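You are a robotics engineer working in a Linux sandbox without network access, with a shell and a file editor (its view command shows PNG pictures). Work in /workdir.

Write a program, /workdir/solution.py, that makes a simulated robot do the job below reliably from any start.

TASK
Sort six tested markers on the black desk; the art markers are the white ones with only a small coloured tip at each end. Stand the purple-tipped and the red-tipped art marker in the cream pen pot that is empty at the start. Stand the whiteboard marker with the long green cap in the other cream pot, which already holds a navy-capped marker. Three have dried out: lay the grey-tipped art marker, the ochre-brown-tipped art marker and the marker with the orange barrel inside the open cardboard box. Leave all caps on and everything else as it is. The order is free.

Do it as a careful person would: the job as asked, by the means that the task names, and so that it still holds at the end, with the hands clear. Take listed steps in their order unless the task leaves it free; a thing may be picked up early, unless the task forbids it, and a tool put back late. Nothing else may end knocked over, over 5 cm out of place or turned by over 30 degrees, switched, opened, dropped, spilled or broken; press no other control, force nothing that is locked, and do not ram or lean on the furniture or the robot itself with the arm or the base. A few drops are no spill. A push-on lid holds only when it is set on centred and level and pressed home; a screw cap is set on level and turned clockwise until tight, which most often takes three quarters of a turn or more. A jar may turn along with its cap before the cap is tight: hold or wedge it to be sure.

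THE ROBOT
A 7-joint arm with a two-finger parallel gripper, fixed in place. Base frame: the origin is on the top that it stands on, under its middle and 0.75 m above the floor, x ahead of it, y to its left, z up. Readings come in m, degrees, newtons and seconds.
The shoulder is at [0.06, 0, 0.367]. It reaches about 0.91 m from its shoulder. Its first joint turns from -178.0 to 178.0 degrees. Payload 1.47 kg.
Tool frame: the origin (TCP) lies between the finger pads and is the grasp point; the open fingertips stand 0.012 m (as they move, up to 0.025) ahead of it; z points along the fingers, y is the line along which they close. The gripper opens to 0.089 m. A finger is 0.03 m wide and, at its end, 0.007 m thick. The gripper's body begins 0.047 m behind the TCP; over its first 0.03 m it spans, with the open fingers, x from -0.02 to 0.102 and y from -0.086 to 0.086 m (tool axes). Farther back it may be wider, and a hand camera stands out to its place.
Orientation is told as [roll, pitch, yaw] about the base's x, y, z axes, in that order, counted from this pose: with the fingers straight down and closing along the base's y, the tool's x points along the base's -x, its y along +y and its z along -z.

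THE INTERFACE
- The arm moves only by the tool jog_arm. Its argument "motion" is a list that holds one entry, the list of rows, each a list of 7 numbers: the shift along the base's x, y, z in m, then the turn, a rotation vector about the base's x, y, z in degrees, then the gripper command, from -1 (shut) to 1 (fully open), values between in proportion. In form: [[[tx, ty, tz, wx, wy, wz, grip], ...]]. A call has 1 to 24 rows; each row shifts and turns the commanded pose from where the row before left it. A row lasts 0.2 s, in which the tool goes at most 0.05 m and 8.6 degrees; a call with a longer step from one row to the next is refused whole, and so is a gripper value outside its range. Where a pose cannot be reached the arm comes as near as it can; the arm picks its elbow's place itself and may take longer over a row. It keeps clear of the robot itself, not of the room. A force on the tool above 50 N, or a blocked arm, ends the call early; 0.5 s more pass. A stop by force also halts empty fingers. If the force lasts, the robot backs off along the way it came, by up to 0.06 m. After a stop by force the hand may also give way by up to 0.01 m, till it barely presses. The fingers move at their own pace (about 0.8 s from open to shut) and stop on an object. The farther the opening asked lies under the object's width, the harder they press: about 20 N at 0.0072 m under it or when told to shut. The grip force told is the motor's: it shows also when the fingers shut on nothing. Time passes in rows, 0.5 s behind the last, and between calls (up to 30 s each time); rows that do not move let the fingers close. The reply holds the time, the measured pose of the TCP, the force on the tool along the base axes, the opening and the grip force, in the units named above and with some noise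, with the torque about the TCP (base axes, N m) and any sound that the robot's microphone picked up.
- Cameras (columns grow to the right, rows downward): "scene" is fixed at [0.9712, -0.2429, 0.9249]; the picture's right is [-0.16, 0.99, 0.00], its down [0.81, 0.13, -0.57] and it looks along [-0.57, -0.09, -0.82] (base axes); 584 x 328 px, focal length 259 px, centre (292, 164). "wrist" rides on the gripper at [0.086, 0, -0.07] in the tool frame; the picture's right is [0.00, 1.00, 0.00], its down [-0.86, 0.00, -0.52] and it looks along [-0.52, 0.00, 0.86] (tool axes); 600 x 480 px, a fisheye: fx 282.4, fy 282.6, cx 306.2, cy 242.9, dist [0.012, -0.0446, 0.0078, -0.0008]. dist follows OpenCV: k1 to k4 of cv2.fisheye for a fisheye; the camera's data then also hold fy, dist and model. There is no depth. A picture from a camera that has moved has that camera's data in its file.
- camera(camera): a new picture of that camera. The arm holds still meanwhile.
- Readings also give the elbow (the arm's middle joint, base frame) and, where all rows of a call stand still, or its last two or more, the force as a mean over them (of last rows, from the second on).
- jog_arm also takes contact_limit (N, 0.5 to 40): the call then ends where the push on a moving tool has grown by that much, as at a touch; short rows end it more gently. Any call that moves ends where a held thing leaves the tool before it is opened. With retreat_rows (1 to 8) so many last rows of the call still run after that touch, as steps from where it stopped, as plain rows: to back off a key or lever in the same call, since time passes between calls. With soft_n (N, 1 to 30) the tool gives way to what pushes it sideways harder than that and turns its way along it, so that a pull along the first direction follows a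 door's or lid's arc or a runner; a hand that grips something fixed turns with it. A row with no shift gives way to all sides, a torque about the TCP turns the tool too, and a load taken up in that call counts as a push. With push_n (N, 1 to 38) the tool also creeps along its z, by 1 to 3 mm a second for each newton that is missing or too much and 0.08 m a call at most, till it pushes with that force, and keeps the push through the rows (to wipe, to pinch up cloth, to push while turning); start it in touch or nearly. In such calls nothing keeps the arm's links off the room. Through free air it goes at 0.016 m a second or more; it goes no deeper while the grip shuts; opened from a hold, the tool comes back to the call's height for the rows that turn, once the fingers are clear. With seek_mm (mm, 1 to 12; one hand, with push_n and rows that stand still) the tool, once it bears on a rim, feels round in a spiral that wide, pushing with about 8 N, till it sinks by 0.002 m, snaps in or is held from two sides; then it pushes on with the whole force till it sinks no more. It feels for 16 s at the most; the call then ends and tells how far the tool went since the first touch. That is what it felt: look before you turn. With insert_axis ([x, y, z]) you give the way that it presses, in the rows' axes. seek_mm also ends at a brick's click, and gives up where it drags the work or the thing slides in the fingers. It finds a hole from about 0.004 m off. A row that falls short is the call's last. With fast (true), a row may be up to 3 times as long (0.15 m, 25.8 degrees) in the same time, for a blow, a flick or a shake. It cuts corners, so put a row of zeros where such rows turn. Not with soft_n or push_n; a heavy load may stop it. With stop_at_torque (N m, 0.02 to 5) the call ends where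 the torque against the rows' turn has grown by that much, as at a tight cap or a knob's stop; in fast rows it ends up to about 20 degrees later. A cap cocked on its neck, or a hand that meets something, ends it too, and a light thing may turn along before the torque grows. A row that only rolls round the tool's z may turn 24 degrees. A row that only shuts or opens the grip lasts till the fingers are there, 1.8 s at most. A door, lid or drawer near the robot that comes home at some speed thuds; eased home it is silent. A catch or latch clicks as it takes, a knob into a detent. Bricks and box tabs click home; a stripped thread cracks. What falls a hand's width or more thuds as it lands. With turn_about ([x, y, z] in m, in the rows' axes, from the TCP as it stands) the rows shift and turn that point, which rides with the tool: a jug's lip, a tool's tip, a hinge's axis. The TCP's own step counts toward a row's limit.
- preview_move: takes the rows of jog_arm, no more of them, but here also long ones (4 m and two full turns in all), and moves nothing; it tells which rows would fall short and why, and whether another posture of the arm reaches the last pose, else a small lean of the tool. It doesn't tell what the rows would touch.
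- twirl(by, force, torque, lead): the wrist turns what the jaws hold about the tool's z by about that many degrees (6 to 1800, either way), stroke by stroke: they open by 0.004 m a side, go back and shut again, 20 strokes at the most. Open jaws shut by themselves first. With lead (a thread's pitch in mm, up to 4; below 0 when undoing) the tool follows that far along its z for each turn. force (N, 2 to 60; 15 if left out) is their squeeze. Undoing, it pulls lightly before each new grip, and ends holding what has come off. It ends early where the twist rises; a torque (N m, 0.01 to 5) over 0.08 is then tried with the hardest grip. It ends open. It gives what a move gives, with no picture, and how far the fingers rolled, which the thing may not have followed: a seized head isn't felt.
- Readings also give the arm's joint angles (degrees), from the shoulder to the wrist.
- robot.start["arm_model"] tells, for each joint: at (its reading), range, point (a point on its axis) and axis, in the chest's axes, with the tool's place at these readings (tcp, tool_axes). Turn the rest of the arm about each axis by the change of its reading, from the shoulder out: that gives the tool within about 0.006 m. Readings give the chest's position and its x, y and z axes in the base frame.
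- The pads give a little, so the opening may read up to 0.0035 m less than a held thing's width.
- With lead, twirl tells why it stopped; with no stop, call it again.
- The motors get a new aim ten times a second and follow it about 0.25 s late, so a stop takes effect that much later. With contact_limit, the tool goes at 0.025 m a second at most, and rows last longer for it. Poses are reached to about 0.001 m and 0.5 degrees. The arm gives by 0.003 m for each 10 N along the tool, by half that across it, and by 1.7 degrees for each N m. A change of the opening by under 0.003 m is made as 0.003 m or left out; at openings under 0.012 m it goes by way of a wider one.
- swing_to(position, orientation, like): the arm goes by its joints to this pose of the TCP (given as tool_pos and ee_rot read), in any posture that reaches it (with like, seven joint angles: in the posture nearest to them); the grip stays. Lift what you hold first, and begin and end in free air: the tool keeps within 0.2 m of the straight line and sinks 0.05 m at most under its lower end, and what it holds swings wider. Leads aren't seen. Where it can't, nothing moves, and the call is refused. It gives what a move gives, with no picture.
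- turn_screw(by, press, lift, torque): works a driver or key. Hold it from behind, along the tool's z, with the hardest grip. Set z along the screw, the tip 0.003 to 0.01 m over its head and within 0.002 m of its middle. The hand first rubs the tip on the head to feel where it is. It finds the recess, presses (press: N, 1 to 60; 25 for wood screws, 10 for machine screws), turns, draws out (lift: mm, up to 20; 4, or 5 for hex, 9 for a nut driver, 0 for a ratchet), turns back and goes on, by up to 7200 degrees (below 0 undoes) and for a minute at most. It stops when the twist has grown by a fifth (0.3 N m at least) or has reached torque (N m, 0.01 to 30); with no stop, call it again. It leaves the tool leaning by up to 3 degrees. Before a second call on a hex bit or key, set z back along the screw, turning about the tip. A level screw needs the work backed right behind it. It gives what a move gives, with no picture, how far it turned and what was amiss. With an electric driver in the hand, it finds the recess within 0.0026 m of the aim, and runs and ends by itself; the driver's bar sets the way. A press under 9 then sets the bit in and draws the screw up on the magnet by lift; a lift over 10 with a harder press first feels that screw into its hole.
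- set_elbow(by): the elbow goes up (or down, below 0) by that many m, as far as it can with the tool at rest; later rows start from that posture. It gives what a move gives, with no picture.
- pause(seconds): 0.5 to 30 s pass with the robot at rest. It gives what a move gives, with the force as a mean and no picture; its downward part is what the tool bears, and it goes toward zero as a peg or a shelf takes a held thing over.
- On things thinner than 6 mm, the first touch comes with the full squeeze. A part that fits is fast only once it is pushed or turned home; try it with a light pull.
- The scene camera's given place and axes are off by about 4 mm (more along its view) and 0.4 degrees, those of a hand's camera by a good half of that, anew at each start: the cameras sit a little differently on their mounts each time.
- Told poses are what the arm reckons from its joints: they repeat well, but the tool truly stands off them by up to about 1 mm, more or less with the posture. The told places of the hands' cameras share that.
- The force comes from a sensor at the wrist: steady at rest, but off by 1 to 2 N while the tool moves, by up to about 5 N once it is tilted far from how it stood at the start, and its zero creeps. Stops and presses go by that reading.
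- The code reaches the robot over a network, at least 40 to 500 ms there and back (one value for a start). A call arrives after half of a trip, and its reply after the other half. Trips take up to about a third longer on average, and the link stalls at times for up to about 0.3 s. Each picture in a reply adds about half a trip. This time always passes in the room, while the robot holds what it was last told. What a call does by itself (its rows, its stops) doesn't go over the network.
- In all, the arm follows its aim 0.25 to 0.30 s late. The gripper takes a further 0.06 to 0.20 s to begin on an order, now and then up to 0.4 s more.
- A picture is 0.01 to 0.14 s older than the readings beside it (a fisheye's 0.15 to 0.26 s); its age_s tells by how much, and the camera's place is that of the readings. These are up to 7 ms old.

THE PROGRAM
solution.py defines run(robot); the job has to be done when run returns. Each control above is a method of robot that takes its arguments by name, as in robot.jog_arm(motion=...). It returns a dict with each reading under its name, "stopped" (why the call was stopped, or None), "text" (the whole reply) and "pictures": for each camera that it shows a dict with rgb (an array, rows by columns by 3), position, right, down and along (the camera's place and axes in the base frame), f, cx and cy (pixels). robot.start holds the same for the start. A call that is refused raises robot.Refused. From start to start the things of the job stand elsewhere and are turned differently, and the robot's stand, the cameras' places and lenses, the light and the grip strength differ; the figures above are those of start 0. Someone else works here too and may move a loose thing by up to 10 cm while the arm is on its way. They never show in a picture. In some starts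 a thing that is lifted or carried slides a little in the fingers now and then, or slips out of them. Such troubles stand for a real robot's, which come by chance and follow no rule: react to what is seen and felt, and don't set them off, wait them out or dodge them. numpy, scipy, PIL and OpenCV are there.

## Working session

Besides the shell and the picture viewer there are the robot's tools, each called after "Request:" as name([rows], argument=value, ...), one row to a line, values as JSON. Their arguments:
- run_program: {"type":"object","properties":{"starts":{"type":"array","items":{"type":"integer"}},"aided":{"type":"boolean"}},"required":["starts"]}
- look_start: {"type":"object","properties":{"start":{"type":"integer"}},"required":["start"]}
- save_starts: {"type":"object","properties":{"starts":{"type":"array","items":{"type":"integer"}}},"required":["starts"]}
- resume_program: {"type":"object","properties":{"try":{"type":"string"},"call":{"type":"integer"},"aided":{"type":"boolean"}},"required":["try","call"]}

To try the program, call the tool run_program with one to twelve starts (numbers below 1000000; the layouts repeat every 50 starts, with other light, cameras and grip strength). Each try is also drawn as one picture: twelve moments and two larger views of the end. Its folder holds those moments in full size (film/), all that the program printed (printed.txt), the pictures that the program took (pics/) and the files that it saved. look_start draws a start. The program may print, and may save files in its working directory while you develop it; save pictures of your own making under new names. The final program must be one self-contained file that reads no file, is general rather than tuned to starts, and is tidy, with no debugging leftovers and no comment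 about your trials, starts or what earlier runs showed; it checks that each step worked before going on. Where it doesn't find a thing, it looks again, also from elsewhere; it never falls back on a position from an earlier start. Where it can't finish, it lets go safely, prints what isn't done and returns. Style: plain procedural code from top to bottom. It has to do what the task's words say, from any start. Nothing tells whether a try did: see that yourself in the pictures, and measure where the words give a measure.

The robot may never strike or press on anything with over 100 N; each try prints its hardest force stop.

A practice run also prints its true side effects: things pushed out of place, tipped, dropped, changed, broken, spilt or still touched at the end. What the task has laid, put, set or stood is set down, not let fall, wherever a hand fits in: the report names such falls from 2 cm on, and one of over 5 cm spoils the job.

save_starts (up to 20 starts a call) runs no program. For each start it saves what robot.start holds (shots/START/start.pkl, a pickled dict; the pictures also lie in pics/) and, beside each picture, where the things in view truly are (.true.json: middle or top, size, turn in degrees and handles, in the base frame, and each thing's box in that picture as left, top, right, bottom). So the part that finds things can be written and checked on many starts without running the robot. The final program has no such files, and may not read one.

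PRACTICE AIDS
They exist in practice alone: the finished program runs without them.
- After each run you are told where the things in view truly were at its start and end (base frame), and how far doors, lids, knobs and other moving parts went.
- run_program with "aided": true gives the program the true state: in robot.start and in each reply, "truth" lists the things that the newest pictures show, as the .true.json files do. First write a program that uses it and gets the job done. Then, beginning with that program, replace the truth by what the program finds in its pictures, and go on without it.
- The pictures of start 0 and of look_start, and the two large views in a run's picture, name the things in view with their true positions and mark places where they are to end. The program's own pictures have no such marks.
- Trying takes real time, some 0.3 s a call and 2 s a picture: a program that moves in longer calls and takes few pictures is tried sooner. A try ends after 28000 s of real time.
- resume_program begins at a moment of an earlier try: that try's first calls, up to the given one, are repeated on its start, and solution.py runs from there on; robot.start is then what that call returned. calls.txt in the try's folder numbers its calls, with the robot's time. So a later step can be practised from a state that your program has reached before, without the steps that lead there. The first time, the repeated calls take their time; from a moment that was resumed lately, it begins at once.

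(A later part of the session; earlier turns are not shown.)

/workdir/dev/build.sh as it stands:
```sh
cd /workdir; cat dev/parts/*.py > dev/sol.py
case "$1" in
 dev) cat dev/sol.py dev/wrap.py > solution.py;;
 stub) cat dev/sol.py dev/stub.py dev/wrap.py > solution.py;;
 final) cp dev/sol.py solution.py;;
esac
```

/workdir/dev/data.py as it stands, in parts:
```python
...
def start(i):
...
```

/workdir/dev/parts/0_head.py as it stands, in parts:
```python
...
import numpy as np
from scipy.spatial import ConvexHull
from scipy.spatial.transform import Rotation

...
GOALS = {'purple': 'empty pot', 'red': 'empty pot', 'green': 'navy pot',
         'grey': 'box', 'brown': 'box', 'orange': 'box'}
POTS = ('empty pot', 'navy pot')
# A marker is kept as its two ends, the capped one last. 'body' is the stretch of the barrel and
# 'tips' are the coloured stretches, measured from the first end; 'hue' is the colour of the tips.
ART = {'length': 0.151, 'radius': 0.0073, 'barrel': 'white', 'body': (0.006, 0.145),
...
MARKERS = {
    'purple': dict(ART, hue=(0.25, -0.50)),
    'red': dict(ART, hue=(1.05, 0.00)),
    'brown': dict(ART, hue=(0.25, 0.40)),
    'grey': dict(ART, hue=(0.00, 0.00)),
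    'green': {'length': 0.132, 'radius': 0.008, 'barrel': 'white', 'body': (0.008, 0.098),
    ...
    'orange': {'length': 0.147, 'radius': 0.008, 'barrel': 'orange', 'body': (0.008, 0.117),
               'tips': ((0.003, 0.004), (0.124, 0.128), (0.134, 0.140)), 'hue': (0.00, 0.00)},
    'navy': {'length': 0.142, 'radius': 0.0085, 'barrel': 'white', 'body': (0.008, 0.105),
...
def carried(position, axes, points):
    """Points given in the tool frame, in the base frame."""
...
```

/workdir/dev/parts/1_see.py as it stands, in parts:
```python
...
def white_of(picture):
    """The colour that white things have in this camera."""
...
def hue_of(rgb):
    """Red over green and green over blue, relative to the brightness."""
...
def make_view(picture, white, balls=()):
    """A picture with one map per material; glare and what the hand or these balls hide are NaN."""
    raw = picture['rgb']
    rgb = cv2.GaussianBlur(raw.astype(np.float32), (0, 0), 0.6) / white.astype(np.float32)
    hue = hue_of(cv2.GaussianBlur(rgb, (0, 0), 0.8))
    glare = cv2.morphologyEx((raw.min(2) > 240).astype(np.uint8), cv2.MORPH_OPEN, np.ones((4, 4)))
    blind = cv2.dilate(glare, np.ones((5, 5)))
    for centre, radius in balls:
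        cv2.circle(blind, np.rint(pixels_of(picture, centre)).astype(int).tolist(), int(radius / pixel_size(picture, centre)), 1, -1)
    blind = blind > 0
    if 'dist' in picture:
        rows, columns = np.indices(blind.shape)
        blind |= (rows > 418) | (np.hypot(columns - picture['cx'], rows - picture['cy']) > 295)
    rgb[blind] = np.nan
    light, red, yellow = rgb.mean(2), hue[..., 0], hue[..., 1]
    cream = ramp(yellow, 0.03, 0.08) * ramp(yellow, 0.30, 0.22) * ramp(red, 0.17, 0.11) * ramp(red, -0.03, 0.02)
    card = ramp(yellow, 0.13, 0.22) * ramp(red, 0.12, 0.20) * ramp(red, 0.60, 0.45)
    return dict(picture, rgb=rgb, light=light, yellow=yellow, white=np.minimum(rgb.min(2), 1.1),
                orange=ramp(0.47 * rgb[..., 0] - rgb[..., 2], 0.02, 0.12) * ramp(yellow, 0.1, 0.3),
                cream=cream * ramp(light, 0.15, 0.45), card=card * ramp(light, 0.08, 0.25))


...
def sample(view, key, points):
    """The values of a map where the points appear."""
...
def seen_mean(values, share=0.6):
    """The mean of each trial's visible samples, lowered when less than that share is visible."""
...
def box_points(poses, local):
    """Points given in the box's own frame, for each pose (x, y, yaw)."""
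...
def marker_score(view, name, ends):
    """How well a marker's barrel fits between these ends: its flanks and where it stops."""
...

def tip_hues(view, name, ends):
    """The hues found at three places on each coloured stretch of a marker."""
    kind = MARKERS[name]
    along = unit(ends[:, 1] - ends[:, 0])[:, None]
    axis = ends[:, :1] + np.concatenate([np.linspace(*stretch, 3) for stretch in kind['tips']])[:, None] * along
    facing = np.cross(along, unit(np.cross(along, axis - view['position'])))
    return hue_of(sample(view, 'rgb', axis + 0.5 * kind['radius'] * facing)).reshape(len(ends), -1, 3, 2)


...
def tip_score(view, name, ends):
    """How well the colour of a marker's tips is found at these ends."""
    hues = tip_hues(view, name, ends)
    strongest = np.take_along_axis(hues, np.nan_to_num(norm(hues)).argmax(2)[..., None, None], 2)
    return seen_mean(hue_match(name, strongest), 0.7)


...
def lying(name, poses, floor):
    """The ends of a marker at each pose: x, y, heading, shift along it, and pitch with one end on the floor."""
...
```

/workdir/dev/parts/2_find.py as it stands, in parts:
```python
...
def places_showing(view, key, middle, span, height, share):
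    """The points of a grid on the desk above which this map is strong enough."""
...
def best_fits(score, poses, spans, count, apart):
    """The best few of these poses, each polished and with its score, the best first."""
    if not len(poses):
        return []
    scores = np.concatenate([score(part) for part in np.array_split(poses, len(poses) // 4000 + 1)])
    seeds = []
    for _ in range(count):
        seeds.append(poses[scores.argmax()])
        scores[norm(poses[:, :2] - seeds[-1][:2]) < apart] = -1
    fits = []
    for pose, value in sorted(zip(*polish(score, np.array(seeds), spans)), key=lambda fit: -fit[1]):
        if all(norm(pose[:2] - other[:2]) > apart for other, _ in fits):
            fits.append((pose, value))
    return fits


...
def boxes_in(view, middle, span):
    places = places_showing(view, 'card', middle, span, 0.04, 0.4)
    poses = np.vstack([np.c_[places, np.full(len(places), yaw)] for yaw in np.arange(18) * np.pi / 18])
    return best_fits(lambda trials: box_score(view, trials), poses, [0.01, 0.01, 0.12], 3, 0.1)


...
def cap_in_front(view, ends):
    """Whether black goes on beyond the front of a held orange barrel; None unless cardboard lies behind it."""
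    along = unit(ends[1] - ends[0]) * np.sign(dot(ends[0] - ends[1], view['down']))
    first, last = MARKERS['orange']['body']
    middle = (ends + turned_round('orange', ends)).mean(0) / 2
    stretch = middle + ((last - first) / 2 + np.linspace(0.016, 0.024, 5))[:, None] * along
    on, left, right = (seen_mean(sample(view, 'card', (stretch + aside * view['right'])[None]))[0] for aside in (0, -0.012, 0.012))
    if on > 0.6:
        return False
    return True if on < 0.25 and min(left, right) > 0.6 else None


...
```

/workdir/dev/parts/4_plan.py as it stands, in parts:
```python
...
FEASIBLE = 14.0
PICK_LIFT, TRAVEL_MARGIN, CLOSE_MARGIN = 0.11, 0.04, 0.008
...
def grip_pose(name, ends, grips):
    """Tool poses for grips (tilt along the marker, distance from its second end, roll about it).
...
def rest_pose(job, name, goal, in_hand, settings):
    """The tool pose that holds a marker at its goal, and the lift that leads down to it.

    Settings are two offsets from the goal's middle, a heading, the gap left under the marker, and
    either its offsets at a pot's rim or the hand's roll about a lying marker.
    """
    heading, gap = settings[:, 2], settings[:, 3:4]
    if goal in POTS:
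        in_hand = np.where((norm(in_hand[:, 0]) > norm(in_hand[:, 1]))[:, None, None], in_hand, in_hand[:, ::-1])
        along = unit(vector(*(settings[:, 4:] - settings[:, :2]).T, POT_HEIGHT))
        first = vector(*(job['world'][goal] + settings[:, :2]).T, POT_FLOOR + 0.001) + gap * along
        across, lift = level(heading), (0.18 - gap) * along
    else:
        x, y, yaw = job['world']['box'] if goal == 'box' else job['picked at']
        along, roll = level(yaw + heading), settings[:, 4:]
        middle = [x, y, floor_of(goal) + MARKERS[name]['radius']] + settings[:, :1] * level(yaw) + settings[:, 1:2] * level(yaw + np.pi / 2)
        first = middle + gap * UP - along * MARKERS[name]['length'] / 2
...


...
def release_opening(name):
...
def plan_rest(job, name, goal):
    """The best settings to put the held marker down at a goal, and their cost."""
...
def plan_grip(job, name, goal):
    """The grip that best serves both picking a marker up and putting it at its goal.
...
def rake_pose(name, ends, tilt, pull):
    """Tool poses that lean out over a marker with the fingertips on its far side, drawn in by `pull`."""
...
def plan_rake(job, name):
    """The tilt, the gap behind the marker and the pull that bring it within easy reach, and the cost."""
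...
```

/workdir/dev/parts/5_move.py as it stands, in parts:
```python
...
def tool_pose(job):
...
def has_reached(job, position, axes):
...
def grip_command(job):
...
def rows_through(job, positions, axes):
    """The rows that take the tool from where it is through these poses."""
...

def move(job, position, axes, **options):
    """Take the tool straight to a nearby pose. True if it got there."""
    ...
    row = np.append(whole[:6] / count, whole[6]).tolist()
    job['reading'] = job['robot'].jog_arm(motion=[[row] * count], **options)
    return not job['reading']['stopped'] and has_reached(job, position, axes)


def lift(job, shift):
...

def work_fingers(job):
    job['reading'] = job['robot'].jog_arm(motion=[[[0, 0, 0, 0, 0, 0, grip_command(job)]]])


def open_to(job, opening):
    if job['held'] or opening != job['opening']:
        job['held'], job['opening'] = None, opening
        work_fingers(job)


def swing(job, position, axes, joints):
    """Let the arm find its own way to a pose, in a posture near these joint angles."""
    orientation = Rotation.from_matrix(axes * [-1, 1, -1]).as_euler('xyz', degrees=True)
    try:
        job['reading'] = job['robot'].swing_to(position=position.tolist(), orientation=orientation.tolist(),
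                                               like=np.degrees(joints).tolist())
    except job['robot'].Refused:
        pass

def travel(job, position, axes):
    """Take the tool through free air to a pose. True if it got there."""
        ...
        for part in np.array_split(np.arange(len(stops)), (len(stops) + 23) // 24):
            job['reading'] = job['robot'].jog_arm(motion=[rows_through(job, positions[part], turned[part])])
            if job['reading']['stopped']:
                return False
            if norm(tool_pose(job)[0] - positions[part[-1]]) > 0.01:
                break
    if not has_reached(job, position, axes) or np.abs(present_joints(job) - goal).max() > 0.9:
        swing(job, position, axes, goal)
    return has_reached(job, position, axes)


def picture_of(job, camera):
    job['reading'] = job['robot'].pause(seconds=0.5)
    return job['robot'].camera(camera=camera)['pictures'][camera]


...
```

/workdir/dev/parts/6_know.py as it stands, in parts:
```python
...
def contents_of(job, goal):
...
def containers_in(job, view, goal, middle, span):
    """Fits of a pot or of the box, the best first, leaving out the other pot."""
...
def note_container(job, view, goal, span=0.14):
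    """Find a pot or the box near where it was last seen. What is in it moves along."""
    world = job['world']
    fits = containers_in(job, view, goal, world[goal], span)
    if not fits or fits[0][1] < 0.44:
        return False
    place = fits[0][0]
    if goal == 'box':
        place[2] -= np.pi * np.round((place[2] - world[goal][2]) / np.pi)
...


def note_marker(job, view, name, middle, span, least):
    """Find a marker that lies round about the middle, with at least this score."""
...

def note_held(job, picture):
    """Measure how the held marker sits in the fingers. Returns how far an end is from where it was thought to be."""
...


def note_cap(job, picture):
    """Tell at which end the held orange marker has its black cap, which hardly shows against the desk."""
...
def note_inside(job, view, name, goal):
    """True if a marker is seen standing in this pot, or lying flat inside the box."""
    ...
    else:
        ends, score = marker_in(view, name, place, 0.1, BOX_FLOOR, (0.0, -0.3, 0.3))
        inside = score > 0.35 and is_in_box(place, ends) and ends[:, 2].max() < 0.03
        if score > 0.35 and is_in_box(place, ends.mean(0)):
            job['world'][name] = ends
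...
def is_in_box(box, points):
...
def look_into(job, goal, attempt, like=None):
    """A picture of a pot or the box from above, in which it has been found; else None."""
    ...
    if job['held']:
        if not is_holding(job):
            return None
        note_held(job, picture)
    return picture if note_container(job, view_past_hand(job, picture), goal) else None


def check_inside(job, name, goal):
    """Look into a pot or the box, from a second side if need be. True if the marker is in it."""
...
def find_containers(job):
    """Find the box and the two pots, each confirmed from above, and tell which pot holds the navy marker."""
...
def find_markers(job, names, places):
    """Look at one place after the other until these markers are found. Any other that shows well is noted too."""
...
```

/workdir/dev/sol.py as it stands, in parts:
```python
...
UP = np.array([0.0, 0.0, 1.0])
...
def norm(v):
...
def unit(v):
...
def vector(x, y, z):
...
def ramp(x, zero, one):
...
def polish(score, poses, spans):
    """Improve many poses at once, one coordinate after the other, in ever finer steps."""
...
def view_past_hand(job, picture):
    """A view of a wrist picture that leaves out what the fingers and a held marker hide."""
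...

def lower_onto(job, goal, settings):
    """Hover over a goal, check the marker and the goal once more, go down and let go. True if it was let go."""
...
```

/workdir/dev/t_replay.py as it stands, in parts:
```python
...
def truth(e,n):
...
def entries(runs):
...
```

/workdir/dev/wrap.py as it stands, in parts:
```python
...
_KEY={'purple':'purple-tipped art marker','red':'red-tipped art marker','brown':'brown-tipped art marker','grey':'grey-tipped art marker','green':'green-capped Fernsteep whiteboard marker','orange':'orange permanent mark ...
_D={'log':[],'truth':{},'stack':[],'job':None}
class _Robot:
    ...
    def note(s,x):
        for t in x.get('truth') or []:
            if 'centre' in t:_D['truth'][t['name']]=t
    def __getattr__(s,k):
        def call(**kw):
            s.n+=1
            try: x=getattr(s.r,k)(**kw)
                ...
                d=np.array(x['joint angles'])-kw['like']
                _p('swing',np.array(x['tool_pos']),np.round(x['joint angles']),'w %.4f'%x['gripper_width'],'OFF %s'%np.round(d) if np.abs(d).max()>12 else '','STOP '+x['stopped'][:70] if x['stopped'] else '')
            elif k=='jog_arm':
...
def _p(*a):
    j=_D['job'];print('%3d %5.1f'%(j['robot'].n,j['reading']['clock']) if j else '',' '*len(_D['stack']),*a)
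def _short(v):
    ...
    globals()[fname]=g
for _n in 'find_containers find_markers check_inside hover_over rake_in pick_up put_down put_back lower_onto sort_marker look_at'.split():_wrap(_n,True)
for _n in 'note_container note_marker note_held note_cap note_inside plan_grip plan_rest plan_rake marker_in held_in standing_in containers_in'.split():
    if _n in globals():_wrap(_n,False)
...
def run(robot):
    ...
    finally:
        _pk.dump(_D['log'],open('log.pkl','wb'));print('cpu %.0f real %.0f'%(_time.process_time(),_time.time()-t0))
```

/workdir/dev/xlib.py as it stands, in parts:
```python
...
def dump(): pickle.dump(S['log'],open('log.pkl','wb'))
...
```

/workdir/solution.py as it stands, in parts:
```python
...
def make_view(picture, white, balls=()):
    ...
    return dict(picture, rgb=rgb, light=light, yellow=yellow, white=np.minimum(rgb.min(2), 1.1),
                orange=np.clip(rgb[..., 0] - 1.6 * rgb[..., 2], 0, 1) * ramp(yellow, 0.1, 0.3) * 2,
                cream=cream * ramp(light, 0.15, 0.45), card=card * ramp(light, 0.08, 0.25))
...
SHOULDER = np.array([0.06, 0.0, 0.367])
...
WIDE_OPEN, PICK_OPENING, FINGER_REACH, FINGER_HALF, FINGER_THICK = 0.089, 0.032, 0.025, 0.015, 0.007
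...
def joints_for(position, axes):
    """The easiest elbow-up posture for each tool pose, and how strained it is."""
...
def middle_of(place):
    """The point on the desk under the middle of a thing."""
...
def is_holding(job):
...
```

```bash
cd /workdir; python - <<'EOF'
p='/workdir/dev/parts/1_see.py';s=open(p).read()
s=s.replace("orange=ramp(0.47 * rgb[..., 0] - rgb[..., 2], 0.02, 0.12) * ramp(yellow, 0.1, 0.3),","orange=np.clip(rgb[..., 0] - 1.6 * rgb[..., 2], 0, 1) * ramp(yellow, 0.1, 0.3) * 2,")
open(p,'w').write(s)
p='/workdir/dev/parts/2_find.py';s=open(p).read()
s=s.replace("""        seeds.append(poses[scores.argmax()])
        scores[norm(poses[:, :2] - seeds[-1][:2]) < apart] = -1
""","""        near = norm(poses[:, :2] - poses[scores.argmax(), :2]) < apart
        seeds.extend(poses[near][np.argsort(-scores[near])[:8]])
        scores[near] = -1
""")
s=s.replace("places_showing(view, 'card', middle, span, 0.04, 0.4)","places_showing(view, 'card', middle, span, 0.04, 0.1)")
open(p,'w').write(s)
EOF
sh dev/build.sh; python dev/t_replay.py box 8.2 8.13 | paste - - - | sed 's/look_at/L/g;s/lower_onto/H/g'
cat > dev/t_o2.py <<'EOF'
from t_replay import *
np.set_printoptions(precision=2)
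for tag,e,job,st in entries(['8.2','8.13']):
    t=truth(e,'orange')
    if t is None or job['held'] or 'check_inside' not in st or e['stack'][-2][-1]!='box' or t['centre'][2]<0.01:continue
    v=view_past_hand(job,e['picture'])
    rgb=v['rgb'];grid=box_points(job['world']['box'][None],vector(*np.mgrid[-0.08:0.08:0.005,-0.045:0.045:0.005].reshape(2,-1),0.03))
    col=sample(v,'rgb',grid)[sample(v,'card',grid)>0.8];ratio=np.median(col[:,2]/col[:,0])
    v2=dict(v,orange=ramp(ratio*rgb[...,0]-rgb[...,2],0.01,0.10))
    out=[]
    for vv in (v,v2):
        a=np.radians(t['yaw']+90);best=[]
        for h in (0,np.pi):
            p,s=polish(lambda p:marker_score(vv,'orange',lying('orange',p,0.003)),np.array([[*t['centre'][:2],a+h,0,0]]),[0.004,0.004,0.05,0.015,0])
            en=lying('orange',p,0.003);al=unit(en[0,1]-en[0,0])
            lt=sample(vv,'light',(en[0,0]+np.array([0.06,0.125,0.132,0.14])[:,None]*al+0.004*UP)[None])[0]
            best.append('%.2f*%.2f %s'%(s[0],tip_score(vv,'orange',en)[0],lt))
        out.append(' '.join(best))
    print(tag,'%.2f'%ratio,out[0],'|',out[1][:9])
EOF
cd dev; python t_o2.py
```

```text
8.2:8 L orange 0.74 [-0.1 -3.1] 0.1	8.2:9 H orange 0.60 [3.2 3.1] -2.5	8.2:11 L None 0.67 [ 1.6 -1.2] 0.9
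8.2:12 L None 0.56 [-2.2 -3.1] -2.4	8.2:15 L None 0.70 [ 0.7 -2.7] -0.2	8.2:16 L None 0.67 [ 0.5 -2.4] -0.2
8.2:20 L None 0.70 [-1.6 -0.6] -0.2	8.2:21 L None 0.62 [-2.2 -0.9] 0.0	8.2:25 L None 0.69 [ 0.7 -2.9] -0.2
8.2:50 L brown 0.72 [-0.2 -2.8] -0.1	8.2:51 H brown 0.64 [-3.8  1. ] -0.1	8.2:53 L None 0.70 [ 0.8 -2.9] -0.1
8.2:61 L grey 0.76 [ 0.2 -3.2] 0.2	8.2:62 H grey 0.70 [0.6 0.7] 0.3	8.2:64 L None 0.68 [ 0.4 -2.9] -0.1
8.13:8 L grey 0.70 [3.4 1.7] -0.6	8.13:9 H grey 0.67 [-2.   3.1] -0.6	8.13:11 L None 0.65 [-1.4  2.3] -0.6
8.13:13 L brown 0.70 [0.6 3.9] -0.9	8.13:14 H brown 0.72 [ 1.8 -1.4] -0.9	8.13:16 L None 0.65 [0.5 4.3] -0.8
8.13:35 L orange 0.70 [3.2 1.5] -0.7	8.13:36 L orange 0.69 [3.  2.2] -0.9	8.13:37 H orange 0.70 [ 2.7 -1. ] -0.6
8.13:38 L orange 0.60 [-0.8  3.1] -0.9	8.13:39 H orange 0.77 [ 2.  -1.8] -0.7	8.13:40 H orange 0.53 [ 3.  -5.7] 5.0
8.13:41 L orange 0.79 [ 5.1 -1.1] -0.6	8.13:42 H orange 0.61 [ 8.1 -0.3] -1.3	8.13:47 L orange 0.69 [0.4 3.3] -1.8
8.13:48 L orange 0.69 [2.7 2.4] -0.8	8.13:49 L orange 0.64 [-1.1  2.4] -0.7	8.13:50 H orange 0.63 [0.7 0.4] -0.8
8.13:52 L None 0.65 [0.6 4.2] -0.7	8.13:53 L None 0.63 [2.6 2.2] -0.7	
8.2:11 0.49 0.79*0.13 [0.5  0.11 0.09 0.07] 0.79*0.33 [0.5  0.13 0.02 0.29] | 0.88*0.43
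8.2:12 0.49 0.79*0.30 [0.52 0.11 0.09 0.07] 0.79*0.00 [0.51 0.03 0.05 0.57] | 0.88*0.21
8.2:15 0.49 0.78*0.08 [0.52 0.1  0.08 0.07] 0.78*0.33 [0.53 0.21 0.03 0.26] | 0.87*0.14
8.2:16 0.49 0.79*0.41 [0.45 0.08 0.06 0.06] 0.79*0.00 [0.43 0.05 0.05 0.57] | 0.86*0.37
8.2:20 0.49 0.78*0.39 [0.5  0.09 0.07 0.06] 0.77*0.33 [0.44 0.16 0.02 0.26] | 0.87*0.31
8.2:21 0.48 0.79*0.34 [0.5  0.09 0.08 0.07] 0.79*0.00 [0.47 0.03 0.04 0.57] | 0.88*0.25
8.2:25 0.49 0.76*0.51 [0.49 0.1  0.08 0.06] 0.76*0.25 [0.44 0.11 0.04 0.27] | 0.85*0.35
8.2:53 0.50 0.78*0.14 [0.54 0.1  0.08 0.07] 0.78*0.32 [0.54 0.19 0.03 0.26] | 0.88*0.30
8.2:64 0.49 0.85*0.24 [0.5  0.1  0.08 0.07] 0.85*0.33 [0.49 0.13 0.03 0.26] | 0.92*0.25
8.13:52 0.49 0.77*0.00 [0.53 0.04 0.11 0.28] 0.78*0.67 [0.48 0.13 0.13 0.11] | 0.81*0.33
8.13:53 0.51 0.79*0.00 [0.46 0.02 0.02 0.57] 0.79*0.69 [0.5  0.12 0.27 0.16] | 0.87*0.00
```

```bash
cd /workdir; python - <<'EOF'
def sub(p,*pairs):
    p='/workdir/dev/parts/'+p;s=open(p).read()
    for a,b in pairs:
        assert s.count(a)==1,(p,a)
        s=s.replace(a,b)
    open(p,'w').write(s)
sub('0_head.py',("from scipy.spatial import ConvexHull\n",""),("(0.134, 0.140)), 'hue': (0.00, 0.00)},","(0.134, 0.140)), 'hue': None},"),
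 ("'hue' is the colour of the tips.","'hue' is the colour of the tips,\n# or None for black."))
sub('1_see.py',('''def tip_hues(view, name, ends):
    """The hues found''','''def tip_colours(view, name, ends):
    """The colours found'''),
("return hue_of(sample(view, 'rgb', axis + 0.5 * kind['radius'] * facing)).reshape(len(ends), -1, 3, 2)","return sample(view, 'rgb', axis + 0.5 * kind['radius'] * facing).reshape(len(ends), -1, 3, 3)"),
("    hues = tip_hues(view, name, ends)\n","""    colours = tip_colours(view, name, ends)
    if MARKERS[name]['hue'] is None:
        return seen_mean(ramp(colours.mean(-1), 0.4, 0.2), 0.7)
    hues = hue_of(colours)
"""))
sub('2_find.py',("None unless cardboard lies behind it.","None unless something paler lies behind it."),
("""    on, left, right = (seen_mean(sample(view, 'card', (stretch + aside * view['right'])[None]))[0] for aside in (0, -0.012, 0.012))
""","""    view = dict(view, behind=np.maximum(view['card'], ramp(view['light'], 0.3, 0.4)))
    on, left, right = seen_mean(sample(view, 'behind', stretch + np.reshape([0, -0.012, 0.012], (3, 1, 1)) * view['right']))
"""))
sub('5_move.py',('''def move(job, position, axes, **options):''','''def keeps_grip(job):
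    """False if the held marker has just left the fingers. It is then taken to lie under the hand."""
    name = job['held']
    if not name or abs(job['reading']['gripper_width'] - 2 * MARKERS[name]['radius'] + 0.001) < 0.004:
        return True
    job['world'][name] = job['world'][name] + middle_of(carried(*tool_pose(job), job['in hand'])) - middle_of(job['world'][name])
    job['held'], job['opening'] = None, max(job['reading']['gripper_width'], PICK_OPENING)
    return False


def jog(job, rows, **options):
    """Run these rows. True unless they were stopped or the held marker was lost."""
    job['reading'] = job['robot'].jog_arm(motion=[rows], **options)
    return keeps_grip(job) and not job['reading']['stopped']


def move(job, position, axes, **options):'''),
("""    job['reading'] = job['robot'].jog_arm(motion=[[row] * count], **options)
    return not job['reading']['stopped'] and has_reached(job, position, axes)""","""    return jog(job, [row] * count, **options) and has_reached(job, position, axes)"""),
("""def work_fingers(job):
    job['reading'] = job['robot'].jog_arm(motion=[[[0, 0, 0, 0, 0, 0, grip_command(job)]]])


def open_to(job, opening):
    if job['held'] or opening != job['opening']:
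        job['held'], job['opening'] = None, opening
        work_fingers(job)
""","""def open_to(job, opening):
    job['held'], job['opening'] = None, opening
    if abs(job['reading']['gripper_width'] - opening) > 0.003:
        jog(job, [[0, 0, 0, 0, 0, 0, grip_command(job)]])


def shut_on(job, name):
    \"\"\"Shut the fingers on a marker. True if they stop at its width.\"\"\"
    position, axes = tool_pose(job)
    job['in hand'] = (job['world'][name] - position) @ axes * [1, 0, 1]
    job['held'], job['opening'] = name, 2 * MARKERS[name]['radius']
    jog(job, [[0, 0, 0, 0, 0, 0, grip_command(job)]])
    return bool(job['held'])
"""),
("""            job['reading'] = job['robot'].jog_arm(motion=[rows_through(job, positions[part], turned[part])])
            if job['reading']['stopped']:
""","""            if not jog(job, rows_through(job, positions[part], turned[part])):
"""),
("""        swing(job, position, axes, goal)
    return has_reached(job, position, axes)""","""        swing(job, position, axes, goal)
    return keeps_grip(job) and has_reached(job, position, axes)"""),
("""    job['reading'] = job['robot'].pause(seconds=0.5)
""","""    job['reading'] = job['robot'].pause(seconds=0.5)
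    keeps_grip(job)
"""))
sub('6_know.py',("""    fits = containers_in(job, view, goal, world[goal], span)
    if not fits or fits[0][1] < 0.44:
        return False
    place = fits[0][0]
""","""    places = [place for place, score in containers_in(job, view, goal, world[goal], span) if score > 0.44]
    if not places:
        return False
    place = min(places, key=lambda place: norm(place[:2] - world[goal][:2]))
"""),
("""        if not is_holding(job):
            return None
        note_held""","""        note_held"""),
("""    return picture if note_container(job, view_past_hand(job, picture), goal) else None
""","""    view = view_past_hand(job, picture)
    if not note_container(job, view, goal):
        return None
    for name in contents_of(job, goal):
        note_inside(job, view, name, goal)
    return picture
"""),
("""        inside = score > 0.35 and is_in_box(place, ends) and ends[:, 2].max() < 0.03
        if score > 0.35 and is_in_box(place, ends.mean(0)):""","""        inside = score > 0.42 and is_in_box(place, ends) and ends[:, 2].max() < 0.03
        if score > 0.42 and is_in_box(place, ends.mean(0)):"""))
EOF
cat > dev/parts/7_job.py <<'EOF'
# ---------------------------------------------------------------- the steps of the job

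def hover_over(job, name, position, axes):
    """Go to a pose above a marker and see it from there. True if it still lies as it did."""
    before = job['world'][name]
    open_to(job, PICK_OPENING)
    if not travel(job, position, axes):
        return False
    view = view_past_hand(job, picture_of(job, 'wrist'))
    least = max(0.62 - 0.07 * job['setbacks'][name], 0.42)
    return note_marker(job, view, name, middle_of(before), 0.1, least) and norm(job['world'][name] - before).max() < 0.015


def rake_in(job, name):
    """Draw a marker that is too far off for a grip toward the robot with the fingertips. True if it was tried."""
    (tilt, gap, pull), cost = plan_rake(job, name)
    (position,), (axes,), outward = rake_pose(name, job['world'][name], tilt, -gap)
    if cost > FEASIBLE or not hover_over(job, name, position + 0.04 * UP - 0.1 * axes[:, 2], axes):
        return False
    ends = job['world'][name]
    for share, drawn, height in ((1, -gap, 0.035), (1, -gap, 0), (0.7, 0.03, 0), (0.45, 0.015 + pull / 2, 0), (0.2, pull, 0)):
        (position,), (axes,), _ = rake_pose(name, ends, share * tilt, drawn)
        move(job, position + height * UP, axes, contact_limit=12 if drawn > 0 else 4)
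        if job['reading']['stopped'] and drawn > 0:
            break
    lift(job, 0.12 * UP)
    job['world'][name] = ends - pull * outward
    return True


def pick_up(job, name, way, grip):
    """Take a marker with this grip and lift it. True if it is in the fingers."""
    (position,), (axes,) = grip_pose(name, job['world'][name][::way], grip[None])
    if not hover_over(job, name, position + PICK_LIFT * UP, axes):
        return False
    ends = job['world'][name]
    (position,), (axes,) = grip_pose(name, ends[::way], grip[None])
    if move(job, position + 0.04 * UP, axes):
        move(job, position, axes, contact_limit=4)
    if has_reached(job, position, axes) and shut_on(job, name):
        job['picked at'].setdefault(name, np.append(middle_of(ends)[:2], np.arctan2(*(ends[1] - ends[0])[1::-1])))
    else:
        open_to(job, job['opening'])
    move(job, position + PICK_LIFT * UP, axes)
    return bool(job['held'])


def resting_pose(job, goal, settings):
    return [part[0] for part in rest_pose(job, job['held'], goal, job['in hand'][None], settings[None])]


def still_in_line(job, goal, settings, planned, span):
    """Look at the held marker and at its goal once more. True if the planned pose needs little correction."""
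    picture = picture_of(job, 'wrist')
    if not job['held']:
        return False
    note_held(job, picture)
    if span and goal != 'desk' and not note_container(job, view_past_hand(job, picture), goal, span):
        return False
    position, axes, _ = resting_pose(job, goal, settings)
    return norm(position - planned[0]) < 0.02 and np.abs(axes - planned[1]).max() < 0.15


def lower_onto(job, goal, settings):
    """Bring the held marker down to a goal in checked stages and let go. True if it was let go there."""
    name = job['held']
    planned = position, axes, rise = resting_pose(job, goal, settings)
    if not travel(job, position + rise, axes) or not still_in_line(job, goal, settings, planned, 0):
        return False
    position, axes, rise = resting_pose(job, goal, settings)
    ready = move(job, position + 0.68 * rise, axes, contact_limit=3) and still_in_line(job, goal, settings, planned, 0.03)
    if ready:
        position, axes, rise = resting_pose(job, goal, settings)
        if move(job, position + 0.64 * rise, axes, contact_limit=3):
            move(job, position, axes, contact_limit=3)
        ready = bool(job['held']) and norm(tool_pose(job)[0] - position) < 0.018
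    if ready and goal not in POTS:
        ready = still_in_line(job, goal, settings, (position, axes), 0)
    if ready:
        job['world'][name] = carried(*tool_pose(job), job['in hand'])
        open_to(job, release_opening(name))
    move(job, position + rise, axes)
    return ready


def put_down(job, goal):
    """Set the held marker down in a pot or in the box. True if it was let go there."""
    name = job['held']
    settings, cap_known = plan_rest(job, name, goal)[0], name != 'orange'
    for attempt in range(5):
        if not job['held']:
            break
        position, axes, rise = resting_pose(job, goal, settings)
        picture = look_into(job, goal, attempt, joints_for((position + rise)[None], axes[None])[0][0])
        if not picture or not job['held']:
            continue
        cap_known = cap_known or note_cap(job, picture) or attempt > 2
        settings, cost = plan_rest(job, name, goal)
        if cost > FEASIBLE + 6:
            break
        if cap_known and lower_onto(job, goal, settings):
            return True
    return False


def put_back(job):
    """Lay the held marker down where it was first taken from, or failing that on what is under the hand."""
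    for _ in range(3):
        if job['held']:
            lower_onto(job, 'desk', plan_rest(job, job['held'], 'desk')[0])
    if job['held']:
        position, axes = tool_pose(job)
        move(job, position * [1, 1, 0], axes, contact_limit=3)
        open_to(job, PICK_OPENING)
        move(job, position, axes)


def find_again(job, name):
    """Search for a marker round where it was last, then in its container, then all over the desk."""
    goal, place = GOALS[name], middle_of(job['world'][name])
    if find_markers(job, [name], [place] * 2):
        if goal == 'box' and is_in_box(job['world']['box'], job['world'][name].mean(0)):
            check_inside(job, name, goal)
    elif not check_inside(job, name, goal):
        find_markers(job, [name], survey_places(job))


def survey_places(job):
    pot, box = middle_of(job['world']['empty pot']), middle_of(job['world']['box'])
    return [pot + share * (box - pot) for share in (0.4, 0.15, 0.6, 0.3, 0.85)]


def sort_marker(job, name):
    """One step toward a marker's goal, after which it is found there or looked for afresh. True if it was a step forward."""
    goal, reach = GOALS[name], norm(middle_of(job['world'][name])[:2] - SHOULDER[:2])
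    way, grip, cost = plan_grip(job, name, goal)
    raked = cost > FEASIBLE and reach > 0.7 and rake_in(job, name)
    if not raked and cost < FEASIBLE + 10 * job['setbacks'][name] and pick_up(job, name, way, grip):
        if put_down(job, goal) and check_inside(job, name, goal):
            return True
        put_back(job)
    find_again(job, name)
    return norm(middle_of(job['world'][name])[:2] - SHOULDER[:2]) < reach - 0.02 and raked


def run(robot):
    job = {'robot': robot, 'reading': robot.start, 'white': white_of(robot.start['pictures']['wrist']),
           'world': {}, 'inside': {}, 'picked at': {}, 'setbacks': dict.fromkeys(GOALS, 0), 'held': None, 'opening': WIDE_OPEN}
    world, setbacks = job['world'], job['setbacks']
    if find_containers(job):
        find_markers(job, GOALS, survey_places(job))
    while waiting := [name for name in GOALS if name in world and name not in job['inside'] and setbacks[name] < 5]:
        name = min(waiting, key=lambda name: (setbacks[name] // 2, name != 'orange', norm(middle_of(world[name]) - SHOULDER)))
        if not sort_marker(job, name):
            setbacks[name] += 1
    for name in GOALS:
        if job['inside'].get(name) != GOALS[name]:
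            print(f'Not done: the {name} marker is not in the {GOALS[name]}.')
EOF
python - <<'EOF'
p='/workdir/dev/parts/4_plan.py';s=open(p).read()
s=s.replace("job['picked at']\n","job['picked at'][name]\n");open(p,'w').write(s)
p='/workdir/dev/wrap.py';s=open(p).read()
s=s.replace("j=_D['job'];print(","j=_D['job'];_F.flush();print(").replace("' '*len(_D['stack']),*a)","' '*len(_D['stack']),*a,file=_F)")
s=s.replace("_D={'log'","_F=open('trace.txt','w')\n_D={'log'")
s=s.replace("put_back lower_onto","put_back find_again lower_onto").replace("note_inside plan_grip","note_inside still_in_line plan_grip")
s=s.replace("""            if 'centre' in t:_D['truth'][t['name']]=t""","""            if 'centre' in t:
                o=_D['truth'].get(t['name']);j=_D['job']
                if o and j and 'cap' not in t['name'].split() and t['name']!=_KEY.get(j['held']) and norm(np.subtract(o['centre'],t['centre']))>0.008:_p('MOVED',t['name'],o['centre'],t['centre'],o.get('yaw'),t.get('yaw'),t.get('tilt'))
                _D['truth'][t['name']]=t""")
s=s.replace("_pk.dump(_D['log']","_F.close();_pk.dump(_D['log']")
s=s.replace("x['stopped'][:70]","x['stopped'][:90]")
open(p,'w').write(s)
EOF
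sh dev/build.sh dev; python -m pyflakes solution.py 2>/dev/null | head; python dev/t_replay.py orange 8.2 8.13 | grep -v held | paste - - -
```

```text
8.2:5 desk 0.77 [ -0.9 -17.6   0. ]	8.2:6 desk 0.60 [-0.8 -1.5  0. ]	8.2:7 desk 0.82 [  0.2 -18.4   0. ]
8.2:11 box 0.79 [ 0.  -1.8 -1. ]	8.2:12 box 0.71 [-2.3 -3.8 -1. ]	8.2:15 box 0.78 [-0.2 -1.3 -1. ]
8.2:16 box 0.79 [ 0.3 -2.7 -1. ]	8.2:20 box 0.78 [ 0.1 -1.9 -1. ]	8.2:21 box 0.69 [ 6.  -4.5 21.5]
8.2:25 box 0.76 [ 0.4 -2.1 -1. ]	8.2:53 box 0.78 [ 0.4 -2.1 -1. ]	8.2:64 box 0.85 [-1.3 -1.6 -1. ]
8.13:5 desk 0.82 [-1.4 11.4  0. ]	8.13:6 desk 0.61 [ 0.5 13.   0. ]	8.13:11 box 0.19 [125.8 139.5   3. ]
8.13:16 box 0.15 [202.    9.5   3. ]	8.13:34 desk 0.83 [-4.2 -1.   0. ]	8.13:45 desk 0.84 [-19.4  -5.6   0. ]
8.13:46 desk 0.85 [-17.7  -6.7   0. ]	8.13:52 box 0.75 [ 3.1  2.7 -1. ]	8.13:53 box 0.78 [ 2.3  2.  -1. ]
```

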